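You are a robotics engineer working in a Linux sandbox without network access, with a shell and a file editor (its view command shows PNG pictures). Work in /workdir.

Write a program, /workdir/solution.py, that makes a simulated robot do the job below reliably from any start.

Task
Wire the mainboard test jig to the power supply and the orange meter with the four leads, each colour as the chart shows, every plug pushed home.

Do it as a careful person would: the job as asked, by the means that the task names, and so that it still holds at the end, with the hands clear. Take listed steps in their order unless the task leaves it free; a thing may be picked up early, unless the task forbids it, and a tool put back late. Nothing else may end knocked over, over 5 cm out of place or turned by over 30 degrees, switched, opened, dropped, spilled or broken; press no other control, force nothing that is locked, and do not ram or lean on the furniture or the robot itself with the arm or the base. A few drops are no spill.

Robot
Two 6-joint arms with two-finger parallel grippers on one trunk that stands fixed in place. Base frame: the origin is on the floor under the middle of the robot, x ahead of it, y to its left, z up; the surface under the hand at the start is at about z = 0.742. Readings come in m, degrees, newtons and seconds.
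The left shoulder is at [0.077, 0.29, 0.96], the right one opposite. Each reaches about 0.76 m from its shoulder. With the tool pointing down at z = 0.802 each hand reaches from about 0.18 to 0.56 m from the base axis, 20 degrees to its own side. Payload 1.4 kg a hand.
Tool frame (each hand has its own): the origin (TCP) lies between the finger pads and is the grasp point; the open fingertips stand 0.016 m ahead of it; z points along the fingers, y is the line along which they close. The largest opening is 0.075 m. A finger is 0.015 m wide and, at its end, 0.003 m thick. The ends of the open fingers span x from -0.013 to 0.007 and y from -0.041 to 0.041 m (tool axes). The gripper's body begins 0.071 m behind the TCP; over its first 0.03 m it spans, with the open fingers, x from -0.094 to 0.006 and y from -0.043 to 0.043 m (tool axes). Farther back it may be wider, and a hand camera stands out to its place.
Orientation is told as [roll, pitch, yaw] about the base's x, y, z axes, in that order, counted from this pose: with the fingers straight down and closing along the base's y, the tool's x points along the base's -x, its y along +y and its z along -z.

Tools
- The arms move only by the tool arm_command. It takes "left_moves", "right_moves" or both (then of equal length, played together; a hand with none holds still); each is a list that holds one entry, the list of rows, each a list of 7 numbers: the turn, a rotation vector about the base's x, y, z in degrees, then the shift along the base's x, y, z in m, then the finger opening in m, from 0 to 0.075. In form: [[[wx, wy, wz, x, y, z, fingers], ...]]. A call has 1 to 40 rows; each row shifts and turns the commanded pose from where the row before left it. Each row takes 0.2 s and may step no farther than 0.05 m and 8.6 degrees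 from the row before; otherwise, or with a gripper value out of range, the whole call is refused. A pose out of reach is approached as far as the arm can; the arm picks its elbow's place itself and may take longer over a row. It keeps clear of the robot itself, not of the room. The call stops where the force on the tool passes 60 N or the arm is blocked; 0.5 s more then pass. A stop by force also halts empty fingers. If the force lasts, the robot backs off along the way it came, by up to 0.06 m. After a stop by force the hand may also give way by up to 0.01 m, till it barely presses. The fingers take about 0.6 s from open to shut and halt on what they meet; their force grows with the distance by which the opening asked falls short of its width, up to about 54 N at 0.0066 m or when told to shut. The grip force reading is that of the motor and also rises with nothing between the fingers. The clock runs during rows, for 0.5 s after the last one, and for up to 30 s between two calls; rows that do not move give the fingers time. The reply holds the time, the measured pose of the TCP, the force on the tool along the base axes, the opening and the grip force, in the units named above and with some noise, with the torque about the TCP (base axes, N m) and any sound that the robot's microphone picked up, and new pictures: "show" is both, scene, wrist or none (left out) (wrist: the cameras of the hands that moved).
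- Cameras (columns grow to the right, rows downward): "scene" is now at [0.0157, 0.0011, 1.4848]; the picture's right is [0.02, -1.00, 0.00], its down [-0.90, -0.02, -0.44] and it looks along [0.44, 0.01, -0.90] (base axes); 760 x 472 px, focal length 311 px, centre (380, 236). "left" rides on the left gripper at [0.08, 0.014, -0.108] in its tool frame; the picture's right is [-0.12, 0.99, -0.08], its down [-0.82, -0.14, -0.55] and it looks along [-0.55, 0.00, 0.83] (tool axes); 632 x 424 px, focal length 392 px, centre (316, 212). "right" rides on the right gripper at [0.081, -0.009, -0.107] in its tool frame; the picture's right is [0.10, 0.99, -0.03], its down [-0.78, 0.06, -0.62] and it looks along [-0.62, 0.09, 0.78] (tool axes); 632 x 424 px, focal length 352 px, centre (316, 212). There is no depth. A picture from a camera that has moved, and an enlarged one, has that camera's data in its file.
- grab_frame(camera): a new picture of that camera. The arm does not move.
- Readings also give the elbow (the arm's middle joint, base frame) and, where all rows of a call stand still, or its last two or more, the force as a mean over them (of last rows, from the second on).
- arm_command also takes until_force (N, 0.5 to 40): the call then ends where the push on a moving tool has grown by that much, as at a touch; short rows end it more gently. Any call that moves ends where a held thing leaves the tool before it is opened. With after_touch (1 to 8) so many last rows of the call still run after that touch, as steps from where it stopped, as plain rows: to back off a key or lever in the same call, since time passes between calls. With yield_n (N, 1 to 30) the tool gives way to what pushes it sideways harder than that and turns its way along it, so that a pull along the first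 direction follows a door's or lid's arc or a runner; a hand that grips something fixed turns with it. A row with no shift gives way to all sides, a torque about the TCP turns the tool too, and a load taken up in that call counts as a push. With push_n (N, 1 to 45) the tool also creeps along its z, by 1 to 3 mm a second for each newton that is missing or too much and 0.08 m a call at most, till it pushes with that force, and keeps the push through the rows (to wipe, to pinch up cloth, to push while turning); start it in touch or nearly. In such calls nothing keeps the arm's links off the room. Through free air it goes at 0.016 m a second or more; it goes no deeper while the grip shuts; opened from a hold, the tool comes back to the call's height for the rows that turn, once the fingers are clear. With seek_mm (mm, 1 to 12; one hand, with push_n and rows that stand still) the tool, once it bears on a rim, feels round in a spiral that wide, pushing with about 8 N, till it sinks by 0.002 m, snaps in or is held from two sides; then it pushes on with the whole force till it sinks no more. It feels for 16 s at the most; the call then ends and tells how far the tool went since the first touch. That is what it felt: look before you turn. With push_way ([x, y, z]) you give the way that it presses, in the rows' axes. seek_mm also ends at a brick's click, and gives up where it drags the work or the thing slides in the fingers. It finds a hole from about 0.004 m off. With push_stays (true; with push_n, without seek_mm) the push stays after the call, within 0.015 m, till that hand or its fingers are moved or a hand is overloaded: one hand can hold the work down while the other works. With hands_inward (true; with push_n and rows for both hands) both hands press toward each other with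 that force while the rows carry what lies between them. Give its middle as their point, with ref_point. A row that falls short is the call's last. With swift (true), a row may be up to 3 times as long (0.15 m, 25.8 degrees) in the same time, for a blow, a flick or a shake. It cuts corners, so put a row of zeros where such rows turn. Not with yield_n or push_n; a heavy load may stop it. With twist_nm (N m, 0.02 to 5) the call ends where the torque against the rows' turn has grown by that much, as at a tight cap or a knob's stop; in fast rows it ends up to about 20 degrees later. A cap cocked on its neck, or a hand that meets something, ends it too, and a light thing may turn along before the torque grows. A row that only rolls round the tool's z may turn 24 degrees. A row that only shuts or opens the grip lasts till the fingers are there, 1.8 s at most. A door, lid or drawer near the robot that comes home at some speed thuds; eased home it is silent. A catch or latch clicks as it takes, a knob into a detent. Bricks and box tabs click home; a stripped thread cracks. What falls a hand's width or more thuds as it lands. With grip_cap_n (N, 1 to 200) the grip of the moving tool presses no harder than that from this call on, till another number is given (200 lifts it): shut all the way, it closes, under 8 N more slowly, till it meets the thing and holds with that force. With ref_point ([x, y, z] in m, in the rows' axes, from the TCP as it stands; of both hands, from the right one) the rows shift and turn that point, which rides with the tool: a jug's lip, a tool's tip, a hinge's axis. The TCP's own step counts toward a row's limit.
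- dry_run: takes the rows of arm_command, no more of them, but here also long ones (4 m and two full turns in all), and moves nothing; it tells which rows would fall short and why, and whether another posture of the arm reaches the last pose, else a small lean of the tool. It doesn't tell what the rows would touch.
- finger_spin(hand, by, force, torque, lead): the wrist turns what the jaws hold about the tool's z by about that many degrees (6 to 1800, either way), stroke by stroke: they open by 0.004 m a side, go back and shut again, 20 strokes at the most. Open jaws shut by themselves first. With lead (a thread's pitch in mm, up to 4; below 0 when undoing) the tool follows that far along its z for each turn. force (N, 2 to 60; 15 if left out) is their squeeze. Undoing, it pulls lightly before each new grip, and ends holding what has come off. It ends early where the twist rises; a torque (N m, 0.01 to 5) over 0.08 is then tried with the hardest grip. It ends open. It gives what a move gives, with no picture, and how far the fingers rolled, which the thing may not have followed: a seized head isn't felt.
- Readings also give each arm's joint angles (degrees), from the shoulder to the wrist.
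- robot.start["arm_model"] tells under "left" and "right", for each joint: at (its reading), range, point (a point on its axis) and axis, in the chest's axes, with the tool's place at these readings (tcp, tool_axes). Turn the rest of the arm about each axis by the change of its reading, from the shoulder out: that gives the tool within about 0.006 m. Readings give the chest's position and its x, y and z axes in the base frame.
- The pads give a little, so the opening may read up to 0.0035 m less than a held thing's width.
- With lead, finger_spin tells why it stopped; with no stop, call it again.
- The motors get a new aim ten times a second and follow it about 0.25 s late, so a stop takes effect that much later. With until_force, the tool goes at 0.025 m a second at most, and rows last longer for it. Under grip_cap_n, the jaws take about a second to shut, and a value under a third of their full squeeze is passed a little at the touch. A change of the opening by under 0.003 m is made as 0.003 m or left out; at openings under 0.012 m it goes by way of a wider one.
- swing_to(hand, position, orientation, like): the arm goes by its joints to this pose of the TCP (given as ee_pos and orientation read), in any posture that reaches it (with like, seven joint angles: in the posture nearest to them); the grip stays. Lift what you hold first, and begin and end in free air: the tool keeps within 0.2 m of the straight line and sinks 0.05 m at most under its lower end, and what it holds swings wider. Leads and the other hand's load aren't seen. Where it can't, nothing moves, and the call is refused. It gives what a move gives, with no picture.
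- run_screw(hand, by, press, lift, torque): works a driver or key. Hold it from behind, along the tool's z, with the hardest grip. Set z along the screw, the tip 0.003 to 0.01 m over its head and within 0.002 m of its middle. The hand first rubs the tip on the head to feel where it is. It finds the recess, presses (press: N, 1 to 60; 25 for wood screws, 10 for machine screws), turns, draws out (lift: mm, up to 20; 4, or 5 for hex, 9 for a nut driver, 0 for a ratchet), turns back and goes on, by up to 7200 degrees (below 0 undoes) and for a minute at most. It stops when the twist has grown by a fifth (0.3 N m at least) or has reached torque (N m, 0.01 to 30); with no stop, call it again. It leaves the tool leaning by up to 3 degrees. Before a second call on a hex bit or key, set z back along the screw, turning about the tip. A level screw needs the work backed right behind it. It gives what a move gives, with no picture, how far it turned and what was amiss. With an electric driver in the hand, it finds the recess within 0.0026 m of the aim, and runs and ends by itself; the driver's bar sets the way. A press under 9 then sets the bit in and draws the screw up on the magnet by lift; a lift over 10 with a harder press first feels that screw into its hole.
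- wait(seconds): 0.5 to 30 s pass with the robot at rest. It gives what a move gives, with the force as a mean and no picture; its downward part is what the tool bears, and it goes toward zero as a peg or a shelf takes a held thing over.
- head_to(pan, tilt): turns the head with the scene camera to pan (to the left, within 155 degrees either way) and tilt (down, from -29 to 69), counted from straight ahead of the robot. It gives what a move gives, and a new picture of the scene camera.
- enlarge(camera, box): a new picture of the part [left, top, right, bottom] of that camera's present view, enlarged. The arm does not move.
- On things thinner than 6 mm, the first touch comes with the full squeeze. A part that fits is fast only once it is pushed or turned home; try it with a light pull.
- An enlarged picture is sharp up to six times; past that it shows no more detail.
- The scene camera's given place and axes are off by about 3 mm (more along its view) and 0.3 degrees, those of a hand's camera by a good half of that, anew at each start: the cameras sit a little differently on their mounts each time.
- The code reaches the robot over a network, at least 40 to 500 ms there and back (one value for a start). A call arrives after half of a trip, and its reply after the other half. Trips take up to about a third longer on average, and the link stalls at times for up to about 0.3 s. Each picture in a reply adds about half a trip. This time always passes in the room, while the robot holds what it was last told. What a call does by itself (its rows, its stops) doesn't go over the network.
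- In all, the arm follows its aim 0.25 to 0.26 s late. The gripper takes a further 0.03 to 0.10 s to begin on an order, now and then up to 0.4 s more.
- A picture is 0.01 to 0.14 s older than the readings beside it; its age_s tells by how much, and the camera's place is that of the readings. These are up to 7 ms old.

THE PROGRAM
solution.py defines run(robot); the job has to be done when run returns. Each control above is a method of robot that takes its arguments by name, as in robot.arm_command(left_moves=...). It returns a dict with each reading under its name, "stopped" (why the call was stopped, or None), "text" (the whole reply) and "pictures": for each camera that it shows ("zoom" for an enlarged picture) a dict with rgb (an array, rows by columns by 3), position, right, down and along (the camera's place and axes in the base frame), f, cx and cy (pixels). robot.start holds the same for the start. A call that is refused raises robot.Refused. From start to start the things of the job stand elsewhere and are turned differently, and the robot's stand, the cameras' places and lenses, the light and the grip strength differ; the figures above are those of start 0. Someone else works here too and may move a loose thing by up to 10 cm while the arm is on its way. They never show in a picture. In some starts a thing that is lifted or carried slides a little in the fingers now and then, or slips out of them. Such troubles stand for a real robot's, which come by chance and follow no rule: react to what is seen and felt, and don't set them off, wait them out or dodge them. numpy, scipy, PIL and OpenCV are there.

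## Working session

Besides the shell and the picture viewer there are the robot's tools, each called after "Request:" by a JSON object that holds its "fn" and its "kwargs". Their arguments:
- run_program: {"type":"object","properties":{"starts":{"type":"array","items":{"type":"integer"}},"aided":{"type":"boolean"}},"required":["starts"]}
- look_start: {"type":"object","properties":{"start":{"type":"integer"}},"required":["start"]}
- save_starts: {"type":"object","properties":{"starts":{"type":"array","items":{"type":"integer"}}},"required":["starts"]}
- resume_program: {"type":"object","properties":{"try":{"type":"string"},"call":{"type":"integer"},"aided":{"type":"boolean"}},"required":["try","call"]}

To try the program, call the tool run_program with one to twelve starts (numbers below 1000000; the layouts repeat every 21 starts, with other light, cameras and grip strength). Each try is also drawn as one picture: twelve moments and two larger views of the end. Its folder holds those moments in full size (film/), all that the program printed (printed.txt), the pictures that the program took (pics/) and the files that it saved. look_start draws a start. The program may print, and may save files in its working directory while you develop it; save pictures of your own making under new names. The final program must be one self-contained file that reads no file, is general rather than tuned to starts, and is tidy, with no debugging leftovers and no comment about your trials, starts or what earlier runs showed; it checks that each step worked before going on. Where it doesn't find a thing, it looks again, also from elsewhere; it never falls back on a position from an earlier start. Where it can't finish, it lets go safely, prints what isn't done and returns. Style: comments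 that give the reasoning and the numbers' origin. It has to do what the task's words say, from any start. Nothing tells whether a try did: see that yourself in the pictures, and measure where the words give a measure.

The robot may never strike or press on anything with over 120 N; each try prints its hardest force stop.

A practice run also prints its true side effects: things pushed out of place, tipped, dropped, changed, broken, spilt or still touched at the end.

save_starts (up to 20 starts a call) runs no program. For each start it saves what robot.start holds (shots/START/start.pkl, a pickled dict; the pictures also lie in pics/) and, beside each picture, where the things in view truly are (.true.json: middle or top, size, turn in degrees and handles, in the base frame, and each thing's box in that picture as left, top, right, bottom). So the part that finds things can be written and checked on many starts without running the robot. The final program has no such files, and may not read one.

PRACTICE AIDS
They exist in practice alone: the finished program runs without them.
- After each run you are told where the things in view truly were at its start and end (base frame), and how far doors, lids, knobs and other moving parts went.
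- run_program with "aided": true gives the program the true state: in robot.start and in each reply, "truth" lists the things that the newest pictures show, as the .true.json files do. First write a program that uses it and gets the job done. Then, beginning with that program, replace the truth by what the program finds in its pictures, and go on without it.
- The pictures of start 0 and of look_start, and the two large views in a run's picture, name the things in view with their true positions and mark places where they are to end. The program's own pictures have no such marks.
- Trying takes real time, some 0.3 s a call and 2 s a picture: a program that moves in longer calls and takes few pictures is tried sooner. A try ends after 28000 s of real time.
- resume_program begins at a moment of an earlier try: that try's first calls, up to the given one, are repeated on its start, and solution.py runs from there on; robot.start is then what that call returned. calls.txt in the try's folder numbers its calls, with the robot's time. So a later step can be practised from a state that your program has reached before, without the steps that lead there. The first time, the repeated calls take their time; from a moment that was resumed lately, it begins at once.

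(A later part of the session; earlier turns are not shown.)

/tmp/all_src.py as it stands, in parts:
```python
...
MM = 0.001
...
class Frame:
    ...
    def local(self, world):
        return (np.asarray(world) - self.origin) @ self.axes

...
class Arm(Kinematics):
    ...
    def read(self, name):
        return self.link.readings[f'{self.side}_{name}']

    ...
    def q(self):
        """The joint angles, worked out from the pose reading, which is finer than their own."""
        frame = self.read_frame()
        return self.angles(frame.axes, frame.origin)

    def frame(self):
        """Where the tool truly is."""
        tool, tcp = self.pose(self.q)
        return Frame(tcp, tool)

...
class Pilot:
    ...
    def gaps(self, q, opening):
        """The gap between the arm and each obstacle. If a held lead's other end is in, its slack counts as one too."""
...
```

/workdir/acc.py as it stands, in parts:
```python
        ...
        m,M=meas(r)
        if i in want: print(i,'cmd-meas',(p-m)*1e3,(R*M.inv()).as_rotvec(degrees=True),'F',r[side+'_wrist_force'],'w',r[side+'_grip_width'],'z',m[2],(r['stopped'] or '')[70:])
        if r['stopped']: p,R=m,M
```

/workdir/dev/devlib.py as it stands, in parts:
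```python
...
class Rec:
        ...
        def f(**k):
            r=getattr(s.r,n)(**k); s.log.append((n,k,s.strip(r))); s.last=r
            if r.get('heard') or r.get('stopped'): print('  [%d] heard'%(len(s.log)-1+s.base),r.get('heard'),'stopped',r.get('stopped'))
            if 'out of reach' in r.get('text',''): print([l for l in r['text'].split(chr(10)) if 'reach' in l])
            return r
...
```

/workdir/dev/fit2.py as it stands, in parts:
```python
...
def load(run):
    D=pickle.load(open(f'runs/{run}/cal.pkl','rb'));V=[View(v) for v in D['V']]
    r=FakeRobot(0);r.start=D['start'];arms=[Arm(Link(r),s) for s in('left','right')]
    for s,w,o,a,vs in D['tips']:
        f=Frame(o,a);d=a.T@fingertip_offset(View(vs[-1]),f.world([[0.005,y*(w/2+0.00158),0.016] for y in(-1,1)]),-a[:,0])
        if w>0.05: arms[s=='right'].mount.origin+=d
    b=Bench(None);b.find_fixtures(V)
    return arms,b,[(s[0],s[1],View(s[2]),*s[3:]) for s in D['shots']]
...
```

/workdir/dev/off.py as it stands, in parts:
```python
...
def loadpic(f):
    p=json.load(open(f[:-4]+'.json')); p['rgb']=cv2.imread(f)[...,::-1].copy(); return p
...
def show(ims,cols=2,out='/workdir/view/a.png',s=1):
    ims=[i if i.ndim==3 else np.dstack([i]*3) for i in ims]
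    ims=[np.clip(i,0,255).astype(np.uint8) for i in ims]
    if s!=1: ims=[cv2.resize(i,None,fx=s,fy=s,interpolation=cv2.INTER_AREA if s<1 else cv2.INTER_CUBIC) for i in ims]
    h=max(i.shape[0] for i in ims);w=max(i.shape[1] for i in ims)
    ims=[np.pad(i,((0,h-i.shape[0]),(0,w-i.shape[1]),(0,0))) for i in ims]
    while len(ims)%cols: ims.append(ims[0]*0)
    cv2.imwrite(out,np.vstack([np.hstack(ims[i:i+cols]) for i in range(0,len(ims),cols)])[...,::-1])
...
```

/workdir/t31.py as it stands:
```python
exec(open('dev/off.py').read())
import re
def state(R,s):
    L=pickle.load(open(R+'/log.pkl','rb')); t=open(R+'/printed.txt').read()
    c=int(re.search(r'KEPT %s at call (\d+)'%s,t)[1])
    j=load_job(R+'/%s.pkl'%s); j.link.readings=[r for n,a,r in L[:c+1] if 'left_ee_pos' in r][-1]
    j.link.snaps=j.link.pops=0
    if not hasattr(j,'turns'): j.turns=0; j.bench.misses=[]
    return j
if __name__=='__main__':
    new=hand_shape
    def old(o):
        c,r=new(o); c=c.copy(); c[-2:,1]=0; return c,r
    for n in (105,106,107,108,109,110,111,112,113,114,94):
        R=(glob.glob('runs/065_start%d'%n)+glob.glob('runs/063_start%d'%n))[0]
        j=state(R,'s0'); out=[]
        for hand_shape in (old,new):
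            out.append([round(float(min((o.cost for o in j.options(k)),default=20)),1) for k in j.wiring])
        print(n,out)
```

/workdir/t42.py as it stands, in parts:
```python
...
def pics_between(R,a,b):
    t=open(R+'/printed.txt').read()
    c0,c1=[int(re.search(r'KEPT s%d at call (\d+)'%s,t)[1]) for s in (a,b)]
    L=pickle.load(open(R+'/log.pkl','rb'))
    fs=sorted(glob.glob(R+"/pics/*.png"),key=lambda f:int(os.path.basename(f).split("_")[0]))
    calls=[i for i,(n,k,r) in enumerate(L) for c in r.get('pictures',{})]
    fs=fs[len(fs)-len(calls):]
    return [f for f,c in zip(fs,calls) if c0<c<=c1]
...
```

```bash
cd /workdir && cat surv.py; cat tr.sh; awk '/KEPT s8/,/KEPT s10/' runs/071_start34/printed.txt | cut -c1-160; python3 surv.py runs/071_start34 8,9,10,16 1 2
```

```text
exec(open('/workdir/dev/off.py').read())
# usage: surv.py RUN steps(comma) [scale] [cols]
R=sys.argv[1]; steps=[int(x) for x in sys.argv[2].split(',')]; s=float(sys.argv[3]) if len(sys.argv)>3 else 0.5
G=surveys(R); n=len(glob.glob(R+'/s*.pkl')); first=min(int(os.path.basename(f)[1:-4]) for f in glob.glob(R+'/s*.pkl')); G=G[-n:]
ims=[]
for k in steps:
    b=load_job(R+'/s%d.pkl'%k).bench; P=b.ground(); im=rectify([loadview(f) for f in G[k-first]],P)
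    for p in b.plugs:
        cv2.circle(im,tuple(P.pixel(p.middle+0.04*heading(p.azimuth)).astype(int)),5,(0,255,0) if p.score else (255,0,255),-1)
    cv2.putText(im,'s%d'%k,(10,100),0,1.5,(255,0,255),3); ims.append(im[50:])
show(ims,int(sys.argv[4]) if len(sys.argv)>4 else 2,s=s)
# tr.sh RUN fromKEPT toKEPT [cols]
awk "/KEPT $2 /{f=1} /KEPT $3 /{f=0} f" $1/printed.txt | grep -v "^ *$\|task\|dangle" | sed 's/    press //; s/  */ /g; s/\[ /[/g; s/\. / /g; s/\.\]/]/g; s/ \]/]/g' | cut -c1-100 | awk -v n=${4:-3} '{printf "%s%s", $0, (NR%n?" || ":"\n")}'; echo
KEPT s8 at call 552 t 0 cpu 108
   task meter COM [ 0.33 -0.19] 266 crowd 0 3.9
   task meter V [ 0.32 -0.13] 301 crowd 0 3.0
meter V yellow [ 0.32 -0.13] ('right', 0.1, array([-0.64,  0.  ,  0.77]))
  touch -4 [-0.5 -3.2 -0.5] [-11.5, 11.4, 25.8]
  grip 0.0106 [ 1.1 -2.2  0.3] [-1.9, 3.7, 6.2]
  ring red 0.9 [-0.7  0.8  0. ] [-0.7  0.8  0. ]
    press [ -4   0 -10] 0 0 [-4.6  0.4 -9.7] [-1.  1.  1.]
    press [ -2   0 -10] 0 0 [-2.2  0.4 -9.7] [-1.  4.  2.]
    press [  0   0 -10] 0 0 [-0.2  0.3 -9.7] [-1.  3.  1.]
    press [  2   0 -10] 0 0 [ 0.1  0.4 -9.4] [-3.  1. -0.]
    press [  4   0 -10] 0 0 [-0.   0.4 -8.5] [-4. -2. -3.]
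    press [ -0.   0. -10.] 2.5 0 [ 0.4  0.6 -8.8] [-4.  2.  1.]
    press [ -0.   0. -10.] 2.5 0 [ 0.4  0.6 -8.8] [-4.  3.  2.]
    press [-0.   0.  -8.6] 2.5 0 [ 0.1  0.4 -8.4] [-4. -3. -5.]
    press [-0.  -0.  -7.2] 2.5 0 [ 0.1  0.3 -8. ] [-5. -0. -6.]
    press [ 0.1  0.3 -8. ] 4 0 [ 0.8  0.4 -8.6] [-6. -4. -5.]
    press [-1.5 -0.  -7.2] 0 0 [-0.4 -1.2 -6.9] [-1.  4.  4.]
    press [-0.  -0.  -7.2] 2.5 0 [ 0.5 -0.7 -7.7] [-4.  1.  2.]
    press [-0.   0.1 -5.8] 2.5 0 [ 0.4 -0.8 -6.8] [-6. -4. -6.]
    press [ 0.4 -0.8 -6.8] 4 0 [ 1.  -0.5 -7.3] [-5.  1. -2.]
    press [-1.5  0.1 -5.8] 0 0 [-0.8 -1.2 -4.8] [ 1. -2. -2.]
    press [-0.   0.1 -5.8] 2.5 0 [ 0.4 -0.7 -6.1] [-4. -0. -0.]
    press [-0.   0.3 -4.4] 2.5 0 [ 0.4 -0.7 -4.6] [-5. -3. -6.]
    press [ 0.4 -0.7 -4.6] 4 0 [ 1.  -0.7 -4.9] [-6. -3. -5.]
    press [-1.5  0.3 -4.4] 0 0 [-0.4  0.5 -2. ] [ 1. -3. -2.]
    press [-0.   0.3 -4.4] 2.5 0 [ 2.7  0.8 -2.9] [-1. -1.  0.]
    press [-0.  -0.1 -3. ] 2.5 0 [ 3.5  0.6 -2.1] [-2. -2. -1.]
    press [-0.  -0.2 -1.6] 2.5 0 [ 4.   0.4 -1.1] [-0. -3. -3.]
    press [-0.  -0.3 -0.2] 2.5 0 [ 4.4  0.4 -0.6] [-1.  1.  0.]
    press [-0.  -0.3  1.2] 2.5 0 [ 4.5  0.5 -0. ] [-3. -2. -4.]
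    press [-0.  -0.4  2.6] 2.5 0 [4.9 0.5 0.3] [-1. -2. -4.]
    rolls -8.0 6.0
    press [4.9 0.5 0.3] 5 0 [10.9  0.7 -0.9] [-4. -4. -4.]
    press [10.9  0.5  0.3] 5 0 [13.4  0.6 -0.8] [-7. -4. -6.]
  [605] heard snap stopped None
    press [13.4  0.5  0.3] 5 0 [15.7  0.9 -0.8] [-7. -5. -5.]
    press [14.5  0.9  0.6] 1.5 0 [14.5  0.6  0.2] [-5. -3. -5.]
KEPT s9 at call 617 t 0 cpu 113
   task meter COM [ 0.33 -0.19] 266 crowd 0 0.0
meter COM blue [ 0.33 -0.19] ('right', 0.0, array([0.87, 0.  , 0.48]))
  touch -4 [-0.7 -0.8 -0.8] [-1.7, 4.8, 10.7]
  grip 0.0104 [ 0.3 -0.9 -0.4] [-1.6, 1.6, 3.8]
  ring plain 0.71 [ 4.2 19.4  0. ] [ 3.8 19.5  0.2]
  ring plain 0.66 [ 1.5 -3.5  0. ] [-0.4 -2.8  1. ]
    press [ -4   0 -10] 0 0 [-21.6  13.7  -1.6] [-21.  18.  -8.]
    press [-21.6   0.  -10. ] 2.5 0 [-12.9   3.  -27.9] [-19.  14. -11.]
    press [ -2   0 -10] 0 0 [ -7.2  20.6 -14.9] [-20.  21. -12.]
    press [ -7.2   0.  -10. ] 2.5 0 [ 15.7 -19.2 -43.7] [-4.  4. -2.]
    press [  0   0 -10] 0 0 [ 16.7 -15.8 -33.5] [-10.   5.  -5.]
    press [  2   0 -10] 0 0 [ 17.2 -15.7 -31.9] [-9.  4. -5.]
    press [  4   0 -10] 0 0 [ 17.7 -15.1 -30.1] [-11.   6.  -5.]
    press [  6   0 -10] 0 0 [ 18.4 -15.5 -29. ] [-12.   4.  -5.]
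    press [  8   0 -10] 0 0 [ 18.9 -15.8 -27.5] [-13.   6.  -4.]
    press [ 10   0 -10] 0 0 [ 19.3 -16.3 -26.1] [-13.   7.  -6.]
    press [ 12   0 -10] 0 0 [ 29.5 -26.6 -34.8] [-7.  3. -1.]
    press [ 14   0 -10] 0 0 [ 30.3 -26.7 -34. ] [-9.  2. -1.]
    press [-24   0 -10] 0 0 [  3.8 -33.6 -46.3] [4. 1. 2.]
meter COM: the pin did not meet the panel where it should, so the plug or the panel has shifted.
  touch 5 [-3.5  1.3 18.2] [4.2, -4.4, 33.4]
KEPT s10 at call 678 t 0 cpu 118
```

View /workdir/view/a.png

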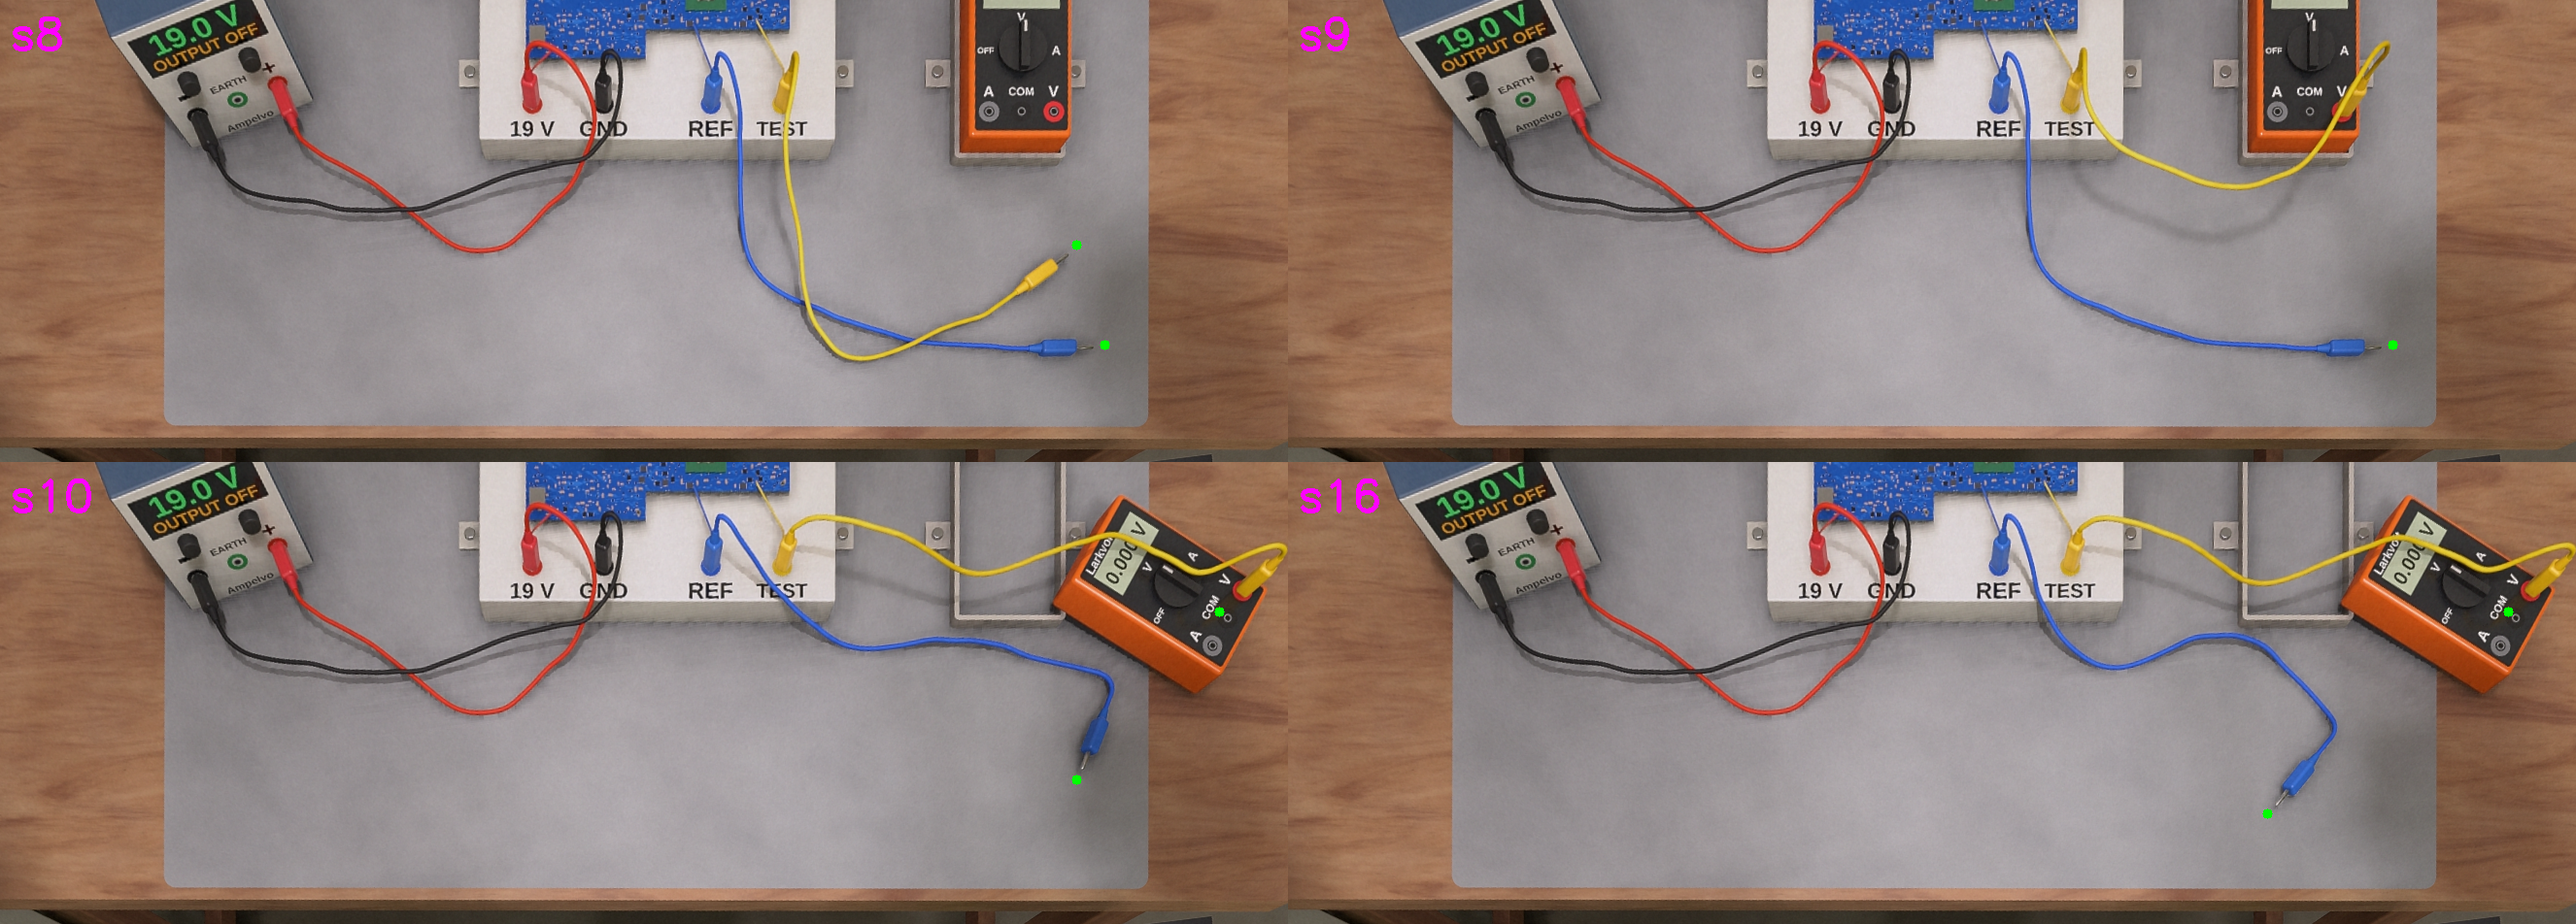

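```bash
cd /workdir && cat ins.py; cat t42.py; cat t45.py; sed -n '640,680p' runs/071_start34/calls.txt | cut -c1-200; ls runs/071_start34/film
```

```text
import sys,re,glob,os
import numpy as np
# compact view of a run's output: insertion traces are folded into one line each
for R in sys.argv[1:]:
    print('==',R); cur=[]
    def flush():
        global cur
        if not cur: return
        out='';prev=None
        for a,f,d,p,F in cur:
            kind='t' if f==0 else 's' if f==2.5 else 'u' if f==1.5 else 'p'
            if kind!=prev: out+=' |'+kind+(('(%.0f)'%p[1]) if kind=='s' else ('(%.1f,%.1f)'%(a[1],a[2])) if kind=='p' else ('F%d/%d'%(-last[4][0],last[1])) if kind=='u' else '')
            out+=' %.1f'%p[0] if kind=='s' else ' %.0f'%p[0]; prev=kind; last=(a,f,d,p,F)
        print('    ',out[:int(os.environ.get('W',260))]); cur=[]
    for l in open(R+'/printed.txt'):
        if l.startswith('    press'):
            v=[float(x) for x in re.findall(r'-?\d+\.?\d*',l)]
            cur.append((v[:3],v[3],v[4],v[5:8],v[8:11])); continue
        if 'heard snap stopped None' in l: continue
        if re.match(r'\s*$|mount|cal|  touch|   task|  dangle|    rolls',l): continue
        flush()
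        if l.startswith('  grip'): print('   g%.1f'%(float(l.split()[1])*1e3),end='')
        elif l.startswith('  ring'): print(' r'+l.split()[2]+l[l.rindex('['):-1].replace('  ',' '),end='')
        elif l.startswith('KEPT'): print(' <'+l.split()[1]+'@'+l.split()[4]+'> ',end='')
        else: print(l.rstrip().replace('array','')[:200])
    flush()
exec(open('/workdir/dev/off.py').read())
import re
def pics_between(R,a,b):
    t=open(R+'/printed.txt').read()
    c0,c1=[int(re.search(r'KEPT s%d at call (\d+)'%s,t)[1]) for s in (a,b)]
    L=pickle.load(open(R+'/log.pkl','rb'))
    fs=sorted(glob.glob(R+"/pics/*.png"),key=lambda f:int(os.path.basename(f).split("_")[0]))
    calls=[i for i,(n,k,r) in enumerate(L) for c in r.get('pictures',{})]
    fs=fs[len(fs)-len(calls):]
    return [f for f,c in zip(fs,calls) if c0<c<=c1]
if __name__=='__main__':
    ims=[]
    for R,s in (('063_start72',7),('065_start105',8),('065_start108',6),('066_start11',8),('066_start11',9),('066_start11',11),('066_start13',6),('066_start16',8)):
        f=[f for f in pics_between('runs/'+R,s,s+1) if 'left' in f or 'right' in f][0]
        im=loadpic(f)['rgb'][100:360,170:470].copy(); cv2.putText(im,R+' s%d'%s,(3,15),0,0.5,(255,0,255),1); ims.append(im)
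    show(ims,4,s=1.3)
s=open('t31.py').read(); exec(s[:s.index("if __name__")])
for R,k in (('runs/066_start113',9),('runs/066_start113',10),('runs/066_start134',5),('runs/066_start134',6),('runs/066_start134',7)):
    j=state(R,'s%d'%k); L=pickle.load(open(R+'/log.pkl','rb')); t=open(R+'/printed.txt').read()
    c0,c1=[int(re.search(r'KEPT s%d at call (\d+)'%x,t)[1]) for x in (k,k+1)]
    S=j.bench.supply; print(R,k,'supply az',azimuth_of(S.axes[:,0])/DEG,S.origin)
    for c in range(c0+1,c1):
        n,a,r=L[c]
        if n!='arm_command': continue
        side=[x for x in a if 'moves' in x][0][:-6]; p=j.pilots[side=='right']; rows=np.array(a[side+'_moves'][0])
        j.link.readings=r; f=p.arm.frame(); q=p.arm.q
        g=p.gaps(q[None],0)[:,0]
        print(c,side,len(rows),'tip',(S.local(f.world(FINGERTIPS))/MM).round(),'z',(f.axes[:,2]@S.axes).round(2),'x',(f.axes[:,0]@S.axes).round(2),'F',(np.array(r[side+'_wrist_force'])@S.axes).round(),'q',np.degrees(q).round(),'gap',g.argmin(),round(g.min()/MM),(r['stopped'] or '')[:20])
640 1077.5 s arm_command
641 1078.5 s arm_command
642 1079.4 s arm_command
643 1080.4 s arm_command
644 1081.3 s arm_command
645 1082.3 s arm_command
646 1083.3 s arm_command
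647 1084.2 s arm_command
648 1085.2 s arm_command
649 1086.2 s arm_command
650 1087.1 s arm_command
651 1088.1 s arm_command
652 1089.0 s arm_command
653 1090.0 s arm_command
654 1090.9 s arm_command
655 1092.1 s arm_command
656 1093.1 s arm_command
657 1096.2 s arm_command
658 1101.8 s arm_command
659 1103.4 s arm_command
660 1104.3 s arm_command
661 1105.3 s arm_command
662 1106.2 s arm_command
663 1107.2 s arm_command
664 1108.2 s arm_command
665 1109.1 s arm_command
666 1110.1 s arm_command
667 1111.1 s arm_command
668 1112.2 s arm_command
669 1113.6 s arm_command
670 1115.2 s arm_command
671 1120.7 s arm_command
672 1121.8 s head_to
673 1121.9 s enlarge
674 1122.0 s enlarge
675 1122.1 s enlarge
676 1122.2 s enlarge
677 1122.2 s enlarge
678 1122.3 s enlarge
679 1133.6 s arm_command
680 1135.5 s arm_command
00_0s.png
01_176s.png
02_400s.png
03_766s.png
04_1091s.png
05_1489s.png
06_1620s.png
07_1871s.png
08_2075s.png
09_2413s.png
10_2497s.png
11_2554s.png
```

```bash
cd /workdir && cat > t48.py <<'EOF'
s=open('t31.py').read(); exec(s[:s.index("if __name__")])
R=sys.argv[1]; k=int(sys.argv[2])
j=state(R,'s%d'%k); L=pickle.load(open(R+'/log.pkl','rb')); t=open(R+'/printed.txt').read()
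c0,c1=[int(re.search(r'KEPT s%d at call (\d+)'%x,t)[1]) for x in (k,k+1)]
S=j.bench.frame
print({n:(S.local(s.panel.origin)/MM).round() for n,s in j.bench.sockets.items()})
for c in range(c0+1,c1):
    n,a,r=L[c]
    if n!='arm_command': print(c,n); continue
    side=[x for x in a if 'moves' in x][0][:-6]; p=j.pilots[side=='right']; rows=np.array(a[side+'_moves'][0])
    j.link.readings=r; f=p.arm.frame(); q=p.arm.q
    g=p.gaps(q[None],0)[:,0]
    print(c,side,len(rows),'tcp',(S.local(f.origin)/MM).round(),'z',(f.axes[:,2]@S.axes).round(2),'x',(f.axes[:,0]@S.axes).round(2),'F',(np.array(r[side+'_wrist_force'])@S.axes).round(),'w',r[side+'_grip_width'],'gap',g.argmin(),round(g.min()/MM),(r['stopped'] or '')[:20])
EOF
python3 t48.py runs/071_start34 9; python3 - <<'EOF'
s=open('/workdir/t42.py').read(); exec(s[:s.index("if __name__")])
fs=[f for f in pics_between('/workdir/runs/071_start34',9,10)]
print(fs)
ims=[cv2.resize(loadpic(f)['rgb'],(632,424)) for f in fs if 'right' in f]
ims.append(cv2.resize(cv2.imread('/workdir/runs/071_start34/film/04_1091s.png')[...,::-1],(632,424)))
show(ims,2,s=1.5)
EOF
```

```text
{'jig 19 V': array([-100.,    0.,   27.]), 'jig GND': array([-43.,  -0.,  27.]), 'jig REF': array([43., -0., 27.]), 'jig TEST': array([100.,   0.,  27.]), 'meter A': array([264.,  -9.,  31.]), 'meter COM': array([290.,  -8.,  31.]), 'meter V': array([316.,  -9.,  31.]), 'supply -': array([-365.,  -13.,   32.]), 'supply EARTH': array([-333.,   -1.,   32.]), 'supply +': array([-301.,   12.,   32.])}
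618 right 23 tcp [ 321. -185.  150.] z [ 0.47  0.03 -0.88] x [0.88 0.05 0.47] F [-0. -0.  1.] w 0.0264 gap 22 69 
619 right 9 tcp [ 323. -186.   81.] z [ 0.48  0.02 -0.88] x [0.88 0.05 0.48] F [-1.  0.  1.] w 0.0264 gap 16 52 
620 right 2 tcp [ 321. -188.   61.] z [ 0.49  0.02 -0.87] x [0.87 0.05 0.49] F [ 1. -0.  2.] w 0.0264 gap 16 33 
621 right 2 tcp [ 323. -187.   50.] z [ 0.49  0.03 -0.87] x [0.87 0.04 0.49] F [-2.  1. -0.] w 0.0264 gap 16 21 
622 right 2 tcp [ 322. -187.   43.] z [ 0.49  0.03 -0.87] x [0.87 0.04 0.49] F [-0. -1.  1.] w 0.0264 gap 16 14 
623 right 2 tcp [ 322. -187.   35.] z [ 0.49  0.03 -0.87] x [0.87 0.04 0.49] F [-0. -2.  3.] w 0.0264 gap 16 6 
624 right 2 tcp [ 322. -187.   31.] z [ 0.49  0.03 -0.87] x [0.87 0.04 0.49] F [ 1. -0.  2.] w 0.0264 gap 16 2 
625 right 2 tcp [ 322. -187.   28.] z [ 0.49  0.03 -0.87] x [0.87 0.04 0.49] F [-0. -0.  2.] w 0.0264 gap 16 -1 
626 right 2 tcp [ 322. -187.   25.] z [ 0.49  0.03 -0.87] x [0.87 0.05 0.49] F [-0. -1.  2.] w 0.0264 gap 16 -4 
627 right 2 tcp [ 321. -187.   22.] z [ 0.49  0.03 -0.87] x [0.87 0.04 0.49] F [0. 0. 2.] w 0.0264 gap 16 -4 
628 right 2 tcp [ 322. -187.   20.] z [ 0.49  0.03 -0.87] x [0.87 0.05 0.49] F [-1.  0.  2.] w 0.0264 gap 16 -4 
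629 right 2 tcp [ 323. -187.   19.] z [ 0.49  0.03 -0.87] x [0.87 0.05 0.5 ] F [-5. -2. 11.] w 0.0264 gap 16 -4 
630 right 2 tcp [ 323. -187.   20.] z [ 0.49  0.03 -0.87] x [0.87 0.05 0.5 ] F [-5. -1.  5.] w 0.0264 gap 16 -4 
631 right 2 tcp [ 323. -186.   20.] z [ 0.5   0.03 -0.87] x [0.87 0.05 0.5 ] F [-1. -2.  4.] w 0.0104 gap 16 -4 
632 right 4 tcp [ 324. -187.   79.] z [ 0.49  0.03 -0.87] x [0.87 0.04 0.49] F [ 0.  0. -1.] w 0.0104 gap 16 51 
633 right 27 tcp [297. -47.  85.] z [ 0.27  0.59 -0.76] x [-0.24 -0.72 -0.65] F [-3. -0.  0.] w 0.0106 gap 15 19 
634 grab_frame
635 enlarge
636 right 9 tcp [288. -73. 151.] z [ 0.22  0.51 -0.83] x [-0.17 -0.82 -0.55] F [ -9.   2. -18.] w 0.0104 gap 15 85 
637 right 14 tcp [286. -32. 152.] z [ 0.23  0.81 -0.54] x [-0.14 -0.52 -0.84] F [-10.   1. -12.] w 0.0104 gap 15 70 
638 right 11 tcp [294.  -3. 135.] z [ 0.3   0.9  -0.31] x [-0.2  -0.26 -0.94] F [ 0. -1.  0.] w 0.0104 gap 15 56 
639 right 4 tcp [282. -23. 114.] z [ 0.22  0.9  -0.38] x [-0.17 -0.35 -0.92] F [-6. -0.  9.] w 0.0104 gap 15 38 
640 right 2 tcp [281. -21. 113.] z [ 0.21  0.9  -0.37] x [-0.17 -0.34 -0.93] F [-5. -2. 10.] w 0.0104 gap 15 39 
641 right 2 tcp [276. -23. 103.] z [ 0.19  0.89 -0.41] x [-0.16 -0.38 -0.91] F [-12.  -3.  15.] w 0.0104 gap 15 34 
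642 right 2 tcp [276. -22.  97.] z [ 0.19  0.89 -0.41] x [-0.14 -0.39 -0.91] F [-15.  -3.  18.] w 0.0104 gap 15 31 
643 right 2 tcp [277. -23.  91.] z [ 0.19  0.88 -0.43] x [-0.14 -0.41 -0.9 ] F [-19.  -2.  21.] w 0.0104 gap 15 28 
644 right 2 tcp [279. -46.  84.] z [ 0.2   0.82 -0.54] x [-0.13 -0.53 -0.84] F [-17.  -7.  19.] w 0.0104 gap 15 29 
645 right 2 tcp [268. -32.  77.] z [ 0.15  0.87 -0.48] x [-0.15 -0.46 -0.88] F [-23.  -6.  20.] w 0.0104 gap 3 33 
646 right 2 tcp [294. -64.  56.] z [ 0.26  0.76 -0.59] x [-0.12 -0.59 -0.8 ] F [-4. -1.  4.] w 0.0104 gap 3 24 
647 right 2 tcp [294. -55.  55.] z [ 0.26  0.78 -0.57] x [-0.12 -0.56 -0.82] F [-6. -3. 10.] w 0.0104 gap 3 15 
648 right 2 tcp [294. -53.  54.] z [ 0.26  0.78 -0.56] x [-0.12 -0.55 -0.83] F [-5. -4.  9.] w 0.0104 gap 3 13 
649 right 2 tcp [294. -52.  54.] z [ 0.26  0.79 -0.55] x [-0.11 -0.55 -0.83] F [-7. -3. 11.] w 0.0104 gap 3 12 
650 right 2 tcp [294. -51.  53.] z [ 0.27  0.79 -0.55] x [-0.11 -0.54 -0.83] F [-5. -4. 12.] w 0.0104 gap 3 11 
651 right 2 tcp [295. -50.  52.] z [ 0.27  0.8  -0.54] x [-0.11 -0.53 -0.84] F [-7. -3. 13.] w 0.0104 gap 3 10 
652 right 2 tcp [296. -49.  52.] z [ 0.28  0.8  -0.54] x [-0.11 -0.53 -0.84] F [-8. -4. 12.] w 0.0104 gap 3 9 
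653 right 2 tcp [302. -58.  42.] z [ 0.3   0.77 -0.57] x [-0.11 -0.56 -0.82] F [-3. -0.  7.] w 0.0104 gap 3 11 
654 right 2 tcp [302. -58.  41.] z [ 0.3   0.77 -0.56] x [-0.1  -0.56 -0.82] F [-2. -1.  9.] w 0.0104 gap 3 10 
655 right 3 tcp [305. -68.  68.] z [ 0.32  0.72 -0.61] x [-0.1  -0.62 -0.78] F [-0.  2. -4.] w 0.0104 gap 3 34 
656 right 2 tcp [305. -68.  68.] z [ 0.32  0.72 -0.61] x [-0.1  -0.62 -0.78] F [-1.  1. -2.] w 0.0104 gap 3 34 
657 right 12 tcp [300. -90. 150.] z [ 0.27  0.66 -0.7 ] x [-0.03 -0.72 -0.69] F [ -7.   3. -15.] w 0.0104 gap 22 59 
658 right 25 tcp [370. -95. 119.] z [-0.06 -0.38 -0.92] x [-0.37 -0.85  0.37] F [-1. -5.  1.] w 0.0104 gap 18 52 
659 right 5 tcp [ 361. -118.   81.] z [-0.16 -0.46 -0.87] x [-0.28 -0.83  0.49] F [-1. -1.  2.] w 0.0104 gap 15 26 
660 right 2 tcp [ 361. -117.   62.] z [-0.15 -0.46 -0.87] x [-0.27 -0.83  0.49] F [-0. -2.  2.] w 0.0104 gap 15 19 
661 right 2 tcp [ 362. -116.   50.] z [-0.15 -0.46 -0.87] x [-0.27 -0.83  0.49] F [-0. -3.  2.] w 0.0104 gap 15 18 
662 right 2 tcp [ 362. -116.   47.] z [-0.15 -0.47 -0.87] x [-0.27 -0.83  0.5 ] F [ 0. -3. 12.] w 0.0104 gap 3 17 
663 right 2 tcp [ 361. -117.   45.] z [-0.15 -0.47 -0.87] x [-0.27 -0.82  0.5 ] F [ 0.  1. 22.] w 0.0104 gap 3 15 
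664 right 2 tcp [ 361. -119.   41.] z [-0.16 -0.48 -0.86] x [-0.26 -0.82  0.5 ] F [ 3.  4. 28.] w 0.0104 gap 3 12 
665 right 2 tcp [ 361. -120.   39.] z [-0.16 -0.48 -0.86] x [-0.26 -0.82  0.51] F [ 1.  2. 31.] w 0.0104 gap 3 11 
666 right 2 tcp [ 361. -120.   38.] z [-0.16 -0.48 -0.86] x [-0.27 -0.82  0.5 ] F [ 4.  5. 33.] w 0.0104 gap 3 10 
667 right 2 tcp [ 361. -119.   43.] z [-0.15 -0.47 -0.87] x [-0.27 -0.83  0.49] F [ 3.  3. 26.] w 0.0104 gap 3 14 
668 right 2 tcp [ 361. -119.   44.] z [-0.15 -0.47 -0.87] x [-0.26 -0.83  0.5 ] F [ 2.  3. 24.] w 0.0236 gap 3 13 
669 right 4 tcp [ 362. -116.   65.] z [-0.14 -0.45 -0.88] x [-0.26 -0.84  0.47] F [ 2.  4. -1.] w 0.0264 gap 15 22 
670 right 5 tcp [ 363. -114.  101.] z [-0.14 -0.45 -0.88] x [-0.27 -0.84  0.47] F [ 1.  0. -1.] w 0.0264 gap 15 40 
671 right 25 tcp [ 235. -223.  504.] z [-0.11  0.85 -0.52] x [ 0.11 -0.51 -0.85] F [-0. -0. -2.] w 0.0264 gap 24 138 
672 head_to
673 enlarge
674 enlarge
675 enlarge
676 enlarge
677 enlarge
['/workdir/runs/071_start34/pics/678_right.png', '/workdir/runs/071_start34/pics/679_zoom.png', '/workdir/runs/071_start34/pics/717_scene.png', '/workdir/runs/071_start34/pics/718_zoom.png', '/workdir/runs/071_start34/pics/719_zoom.png', '/workdir/runs/071_start34/pics/720_zoom.png', '/workdir/runs/071_start34/pics/721_zoom.png', '/workdir/runs/071_start34/pics/722_zoom.png', '/workdir/runs/071_start34/pics/723_zoom.png']
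```

```bash
cd /workdir && cat src/f_plan.py src/h_hold.py src/c_arm.py
```

```text
# ---------------------------------------------------------------- keeping clear

FINGERTIPS = 16 * MM * UP       # in the tool's frame
SELF_GAP = 18 * MM              # the robot stops an arm this far short of its own parts


def hand_shape(opening):
    """Spheres (tool frame) that cover the gripper, measured from its outline in pictures.

    Their radii include a margin that grows away from the fingertips, as the effect of a wrong lean does."""
    depths = np.array([16, 10, 3, -4, -12, -20, -28, -36, -43, -50]) * MM
    heels = np.interp(-depths, np.array([-16, 33.5, 43.5, 49]) * MM, np.array([-5.5, -54.5, -74.5, -94]) * MM)
    thicknesses = np.interp(-depths, np.array([-16, 3, 20, 35, 50]) * MM, np.array([3, 7, 13, 20, 28]) * MM)
    spheres = [(x, side * (opening / 2 + thickness), z, 0)
               for z, heel, thickness in zip(depths, heels, thicknesses)
               for x in np.linspace(heel, 6 * MM, 2 + int(-heel / 0.016)) for side in (-1, 1)]
    spheres += zip(*grid(np.linspace(-0.094, 0.006, 4), np.linspace(-0.045, 0.045, 4), [-0.055, -0.085], [0]))
    spheres += [(-0.044, 0, z, 0.028) for z in (-0.11, -0.14)]                          # motors
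    spheres += [(x, 0, -0.122, 0.002) for x in (0.02, 0.055)]                           # the camera's stalk
    spheres += [(0.087, y, -0.12, 0.008) for y in (-0.009, 0.009)]                      # camera
    spheres = np.array(spheres)
    return spheres[:, :3], spheres[:, 3] + 0.06 * norm(spheres[:, :3] - FINGERTIPS)


class Pilot:
    """Finds and takes ways for one arm that touch nothing."""

    def __init__(self, arm, bench):
        self.arm, self.bench = arm, bench
        self.random = np.random.default_rng(0)
        self.mate = None            # the other arm's pilot
        self.colour = None          # of the lead that is being worked on
        self.hold = None            # the tool's frame within the plug's, while the fingers are shut on that lead

    def parked(self):
        return np.abs(self.arm.q - Arm.PARK).max() < 10 * DEG

    def obstacles(self):
        """Boxes round what the arm must not touch. The room's are measured in pictures and go with the bench."""
        frame, foot = self.bench.frame, self.arm.foot
        plugs = [Box(Frame.level(plug.middle, plug.azimuth), [-0.02, -0.006, -0.006], [0.015, 0.006, 0.006])
                 for plug in self.bench.plugs if plug.score and plug.colour != self.colour]
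        return self.bench.devices() + plugs + [
            Box(frame, [-2, -2, -1], [2, 2, 0]),                    # bench top
            Box(frame, [-2, 0.165, 0], [2, 2, 2]),                  # back wall
            Box(frame, [-2, -2, 0], [-0.6, 2, 2]),                  # side wall with the door and its lever
            Box(frame, [-2, -0.02, 0.56], [2, 2, 2]),               # shelves
            Box(self.bench.chart.frame, [-0.215, 0, -0.1], [0.215, 0.35, 0.005]),
            Box(BASE, BASE_PLATE.low, BASE_PLATE.high + SELF_GAP),
            Box(BASE, [-0.2, -0.07, 0], [0.02, 0.07, 2]),           # mast and head
            Box(Frame.level(foot, 0), [-0.06, -0.06, -0.2], [0.07, 0.06, 0.05])]        # own shoulder

    def spheres(self, q, opening):
        """For each row of joint angles, the centres of spheres that cover the hand, a held pin and the forearm."""
        centres, radii = hand_shape(opening)
        if self.hold:
            centres = np.vstack([centres, self.hold.local([PLUG_LENGTH / 2 + PIN_LENGTH, 0, 0])])
            radii = np.r_[radii, 2 * MM]
        tool, tcp = self.arm.pose(q)
        joints, axes, _, _ = self.arm.chain(q)
        motor = joints[:, 4] - 0.065 * axes[:, 4]       # it stands out along the wrist's yaw axis
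        limb = np.stack([*np.linspace(joints[:, 2], joints[:, 3], 6), joints[:, 4], motor], 1)      # 0.1 m thick
        return np.concatenate([tcp[:, None] + centres @ np.swapaxes(tool, 1, 2), limb], 1), np.r_[radii, [0.05] * 8]

    def gaps(self, q, opening):
        """The gap between the arm and each obstacle. If a held lead's other end is in, its slack counts as one too."""
        centres, radii = self.spheres(q, opening)
        gaps = [(box.distance(centres) - radii).min(1) for box in self.obstacles()]
        if self.hold:
            gaps.append(self.bench.slack(self.colour, self.arm.pose(q)[1]))
        if not self.mate.parked():
            gaps.append(self.gap_to_mate(centres, radii) - SELF_GAP)
        return np.array(gaps)

    def clearance(self, q, opening):
        return self.gaps(q, opening).min(0)

    def gap_to_mate(self, centres, radii):
        (others,), sizes = self.mate.spheres(self.mate.arm.q[None], PLUG_WIDTH)
        return np.min([(norm(centres - other) - radii).min(1) - size for other, size in zip(others, sizes)], axis=0)

    def room(self, q, opening):
        """Like `clearance`, but -1 for poses within 3 degrees of a joint's limit."""
        room, reached = np.full(len(q), -1.0), self.arm.slack(q) > 3 * DEG
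        if reached.any():
            room[reached] = self.clearance(q[reached], opening)
        return room

    def altitude(self, q):
        """The height of the arm's lowest point over the bench."""
        centres, radii = self.spheres(q, self.arm.opening)
        return (centres[..., 2] - radii).min(1) - self.bench.height

    def postures(self, points, low, high):
        """Tool axes for an arm that is turned toward each point, drawn from a range of the hand's pitch (180 is
        straight down) and the wrist's yaw and roll, in degrees."""
        pitch, yaw, roll = self.random.uniform(low, high, (len(points), 3)).T * DEG
        return self.arm.chain(np.c_[azimuth_of(points - self.arm.foot), pitch, 0 * yaw, 0 * yaw, yaw, roll]).tool

    def leg(self, start, end, straight):
        """A path on which the tool turns as the joints would turn it, while the TCP may be made to go straight."""
        path = np.linspace(start, end, 3 + int(np.abs(end - start).max() / (4 * DEG)))
        if straight:
            _, _, tool, tcp = self.arm.chain(path)
            path = self.arm.angles(tool, np.linspace(tcp[0], tcp[-1], len(tcp)))
        return path[1:]

    def go(self, goal, margin=0.02):
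        """Go straight if that is free, else by way of a point that is sought ever farther from the middle.

        Straight legs drag a lead about the least, but a wrist that is bent far aside cannot always follow them."""
        arm, start = self.arm, self.arm.q
        ends = np.array([start, goal])
        margin = min(margin, self.clearance(ends, arm.opening).min() - 2 * MM)
        floor = min(ARCH_HEIGHT, *self.altitude(ends)) - 0.02
        for straight, spread in itertools.product([True, False] * 2, np.linspace(0, 1, 150)):
            via = ends.mean(0) + spread * self.random.normal(0, 0.4, 6)
            if straight:
                middle = arm.chain(ends).tcp.mean(0) + spread * self.random.normal([0, 0, 0.1], [0.12, 0.12, 0.06])
                via = arm.angles(arm.chain(via).tool, middle)
            path = np.vstack([self.leg(start, via, straight), self.leg(via, goal, straight)])
            if (np.abs(np.diff(path, axis=0)).max() < 12 * DEG and      # a longer step means that a joint flips
                    arm.slack(path).min() > min(0, arm.slack(start) - DEG) and
                    self.altitude(path).min() > floor and self.clearance(path, arm.opening).min() > margin):
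                return arm.move(path)
        raise Failed(f'no free way was found for the {arm.side} arm')

    def raised(self, q):
        """The pose straight over q that is above the arches of the leads, or as near to that as there is room."""
        tool, tcp = self.arm.pose(q)
        rises = np.linspace(0, max(ARCH_HEIGHT - self.altitude(q[None])[0], 0), 10)
        poses = self.arm.solve(tool, tcp + np.outer(rises, UP))
        room = self.room(poses, self.arm.opening)
        return poses[np.argmin(np.r_[room[1:] > np.clip(room[0] - 2 * MM, 0, 0.01), False])]

    def hop(self, goal):
        """Go up, over and down: a cable met from above gives way, but one met from the side is dragged along."""
        for pose in (self.raised(self.arm.q), self.raised(goal)):
            if min(np.abs(pose - self.arm.q).max(), np.abs(pose - goal).max()) > 2 * DEG:
                self.go(pose)
        self.go(goal)


# ---------------------------------------------------------------- ways of holding and inserting a plug

JAW_GAP = 26 * MM           # the opening round a 12 mm plug: more than the arm errs by, and little room is taken
HOVER = 0.06                # the height from which the hand comes straight down, and to which it lifts

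# `pin` is the frame of a plug that is home: its origin is the body's middle, and x points into the socket.
Insertion = namedtuple('Insertion', 'cost pilot hold pin')


def hold_at(lean, camera_ahead, back, thickness):
    """The tool's frame within that of a thing that lies on the bench (x toward its pin, z up).

    The fingers lean toward the pin, and their tips rest on the bench, `back` behind the thing's middle."""
    axes = turn([0, 1, 0], -lean) @ np.diag([1.0, -1, -1] if camera_ahead else [-1.0, 1, -1])
    tips = np.array([[-12.5, 0, 16], [0, 0, 16], [6, 0, 16]]) * MM @ axes.T      # heel, middle and toe of a fingertip
    return Frame([-back - tips[1, 0], 0, -tips[:, 2].min() - thickness / 2], axes)


def insertions(pilot, name, toward):
    """For each hold with which this arm can bring a plug home in the socket, the best roll about the pin.

    `toward` is the direction in which the cable will leave."""
    arm, bench, panel = pilot.arm, pilot.bench, pilot.bench.sockets[name].panel
    # Leaning farther, the gripper's heel (29 degrees) or its camera (50) would meet the bench at the pick.
    leans = [(lean, True) for lean in range(29, -8, -6)] + [(lean, False) for lean in range(50, -1, -10)]
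    rolls = np.arange(-180, 180, 4) * DEG
    pins = panel.axes @ turn(UP, rolls) @ np.transpose([[0, 0, -1], [-1, 0, 0], [0, 1, 0]])
    home = panel.world(bench.scale * PLUG_LENGTH / 2 * UP)
    spare = np.array([6, 6, 14, 20, 20, 12]) * DEG      # by this much the joints are aimed farther for the push
    options = []
    for lean, camera_ahead in leans:
        hold = hold_at(lean * DEG, camera_ahead, (4 if 'supply' in name else 1) * MM, bench.scale * PLUG_WIDTH)
        poses = [arm.solve(pins @ hold.axes, home + pins @ (hold.origin - [out, 0, 0]))
                 for out in (0, PIN_LENGTH + 12 * MM)]
        room = np.min([pilot.room(q, PLUG_WIDTH + 3 * MM) for q in poses], axis=0)
        # Wanted are room, a straight wrist, range to spare, and that the cable falls away from the hand.
        cost = (np.maximum(8 * MM - room, 0) / (6 * MM)) ** 2 + poses[0][:, 4] ** 2
        cost += (np.minimum(arm.slack(poses[0], spare), 0) / (8 * DEG)) ** 2
        if 'supply' in name:        # the camera should face the panel
            cost += 0.5 * rolls ** 2 + 1.5 * camera_ahead
        else:
            cost += 0.4 * (1 - pins @ hold.axes[:, 2] @ toward)
        best = cost.argmin()
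        if room[best] > -10 * MM:
            options.append(Insertion(cost[best], pilot, hold, Frame(home, pins[best])))
    return options


def can_take(pilot, hold, middles, azimuths):
    """Which of these lying plugs the hand can come down on with that hold."""
    axes, able = turn(UP, azimuths), np.ones(len(azimuths), bool)
    for height in (6 * MM, HOVER):
        if able.any():
            q = pilot.arm.solve(axes[able] @ hold.axes, (middles + axes @ hold.origin)[able] + height * UP)
            able[able] = pilot.room(q, JAW_GAP) > 0
    return able


# ---------------------------------------------------------------- moving an arm

class Link:
    """The robot, with its latest readings kept. It counts the plugs that it hears snap in and pop out."""

    def __init__(self, robot):
        self.robot, self.readings, self.snaps, self.pops = robot, robot.start, 0, 0

    def call(self, control, **arguments):
        """Use one of the robot's controls; a refusal becomes a failed step."""
        try:
            reply = getattr(self.robot, control)(**arguments)
        except self.robot.Refused as refusal:
            raise Failed(f'{control} was refused: {refusal}') from refusal
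        if 'left_ee_pos' in reply:
            self.readings = reply
        self.snaps += 'snap' in str(reply.get('heard'))
        self.pops += 'pop' in str(reply.get('heard'))
        return reply

    def enlarge(self, camera, whole, points, focal):
        """The camera's view `whole`, and as many enlarged views of that focal length as it takes to show the points."""
        size = np.array(whole.rgb.shape[1::-1])
        span = np.round(size / np.clip(focal / whole.focal, 1, 6))
        pixels = np.clip(whole.pixel(points).reshape(-1, 2), 0, size)
        counts = np.ceil(np.ptp(pixels, axis=0) / (0.95 * span) + 1e-6)     # the views overlap by 5 %
        views = [whole]
        for index in itertools.product(*map(np.arange, counts)):
            middle = (pixels.min(0) + pixels.max(0)) / 2 + (index - (counts - 1) / 2) * 0.95 * span
            if np.any(np.all(np.abs(pixels - middle) < span / 2, axis=1)):
                corner = np.clip(np.round(middle - span / 2), 0, size - span)
                reply = self.call('enlarge', camera=camera, box=[int(v) for v in np.r_[corner, corner + span]])
                views.append(View(reply['pictures']['zoom']))
        return views


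class Arm(Kinematics):
    """One arm with its gripper and camera."""

    # Folded up above its own shoulder, where it neither hides the bench nor meets a wall.
    PARK = np.array([0, -28, 60, 88, 0, 0]) * DEG
    WIDEST = 0.075
    # N m per rad by which a joint is held back from its aim, from the force readings under a push.
    STIFFNESS = np.array([230, 230, 230, 14, 14, 11])

    def __init__(self, link, side):
        super().__init__(link.robot.start, side)
        self.link, self.side = link, side
        self.aim, self.bias, self.opening = self.q, np.zeros(6), self.WIDEST
        self.mount = self.read_frame().inverse() @ View(link.robot.start['pictures'][side]).frame

    def read(self, name):
        return self.link.readings[f'{self.side}_{name}']

    def read_frame(self):
        """The tool's frame as the motors read it; its orientation is counted from the fingers pointing down."""
        axes = Rotation.from_euler('xyz', self.read('orientation'), degrees=True).as_matrix()
        return Frame(self.read('ee_pos'), axes @ np.diag([-1.0, 1.0, -1.0]))

    @property
    def q(self):
        """The joint angles, worked out from the pose reading, which is finer than their own."""
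        frame = self.read_frame()
        return self.angles(frame.axes, frame.origin)

    def frame(self):
        """Where the tool truly is."""
        tool, tcp = self.pose(self.q)
        return Frame(tcp, tool)

    def look(self, points=None, focal=0):
        """The hand camera's view, and enlarged ones of any given points, each with the camera's true place."""
        views = [View(self.link.call('grab_frame', camera=self.side)['pictures'][self.side])]
        camera = views[0].frame = self.frame() @ self.mount
        if points is not None:
            views = self.link.enlarge(self.side, views[0], points, focal)
        for view in views:
            view.frame = camera
        return views

    def rows(self, path):
        """Rows that lead through the joint angles in `path`, kept under the 0.05 m and 8.6 degrees a row may take."""
        rows = []
        for a, b in zip(path[:-1], path[1:]):
            for count in itertools.count(1):
                _, _, tool, tcp = self.chain(np.linspace(a, b, count + 1))
                turns = np.degrees(rotation_vector(tool[1:] @ np.swapaxes(tool[:-1], 1, 2)))
                shifts = np.diff(tcp, axis=0)
                if norm(turns).max() < 7 and norm(shifts).max() < 0.04:
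                    break
            rows += np.c_[turns, shifts, np.full(count, self.opening)].tolist()
        return rows

    def play(self, path):
        """Lead the motors' aim through `path`, and let it stand there for a row."""
        rows = self.rows([self.aim, *path, path[-1]])
        self.aim = path[-1]
        for first in range(0, len(rows), 40):
            reply = self.link.call('arm_command', **{self.side + '_moves': [rows[first:first + 40]]})
            if reply['stopped']:
                # The motors go on pressing, and the force that they read tells where their aim has been left.
                twist = self.chain(self.q).axes @ self.read('wrist_torque') / self.STIFFNESS
                self.aim = self.q + self.bias - self.spring(self.q, self.read('wrist_force'), np.zeros(3)) - twist
                raise Failed(reply['stopped'])
        if 'would meet the other arm' in reply['text']:
            raise Failed('the other arm is in the way')

    def move(self, path):
        """A move through free air. It counts from where the arm is, so that no error builds up in the aim."""
        self.aim = self.q
        self.play(path)
        self.bias = self.aim - self.q
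        if norm(self.chain(self.aim).tcp - self.read('ee_pos')) > 0.08:      # sag and friction explain half of that
            raise Failed(f'the {self.side} arm fell short')

    def reach(self, frame):
        return self.solve(frame.axes, frame.origin)

    def approach(self, frames):
        """Step through poses on a line and learn the bias of the aim that makes up for sag and friction on it."""
        for frame in frames:
            self.press([frame])
            if norm(self.read('wrist_force')) > 30:     # twice what friction makes of the reading
                raise Failed(f'the {self.side} hand met something')
            self.bias = self.bias + 0.7 * (self.reach(frame) - self.q)      # not all of it: part of the miss is chance

    def spring(self, q, force, at):
        """The joints are springs: aimed this far beyond q, they press with `force` at the tool's point `at`."""
        joints, axes, tool, tcp = self.chain(q)
        return np.cross(axes, tcp + tool @ at - joints) @ force / self.STIFFNESS

    def press(self, frames, force=np.zeros(3), at=np.zeros(3)):
        """After `approach`, lead the tool through poses while it presses with that force."""
        self.play([q + self.bias + self.spring(q, force, at) for q in map(self.reach, frames)])

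    def grip(self, opening):
        """Move only the fingers; returns the opening that they have come to."""
        self.opening = opening
        self.play([self.aim])
        return self.read('grip_width')
```

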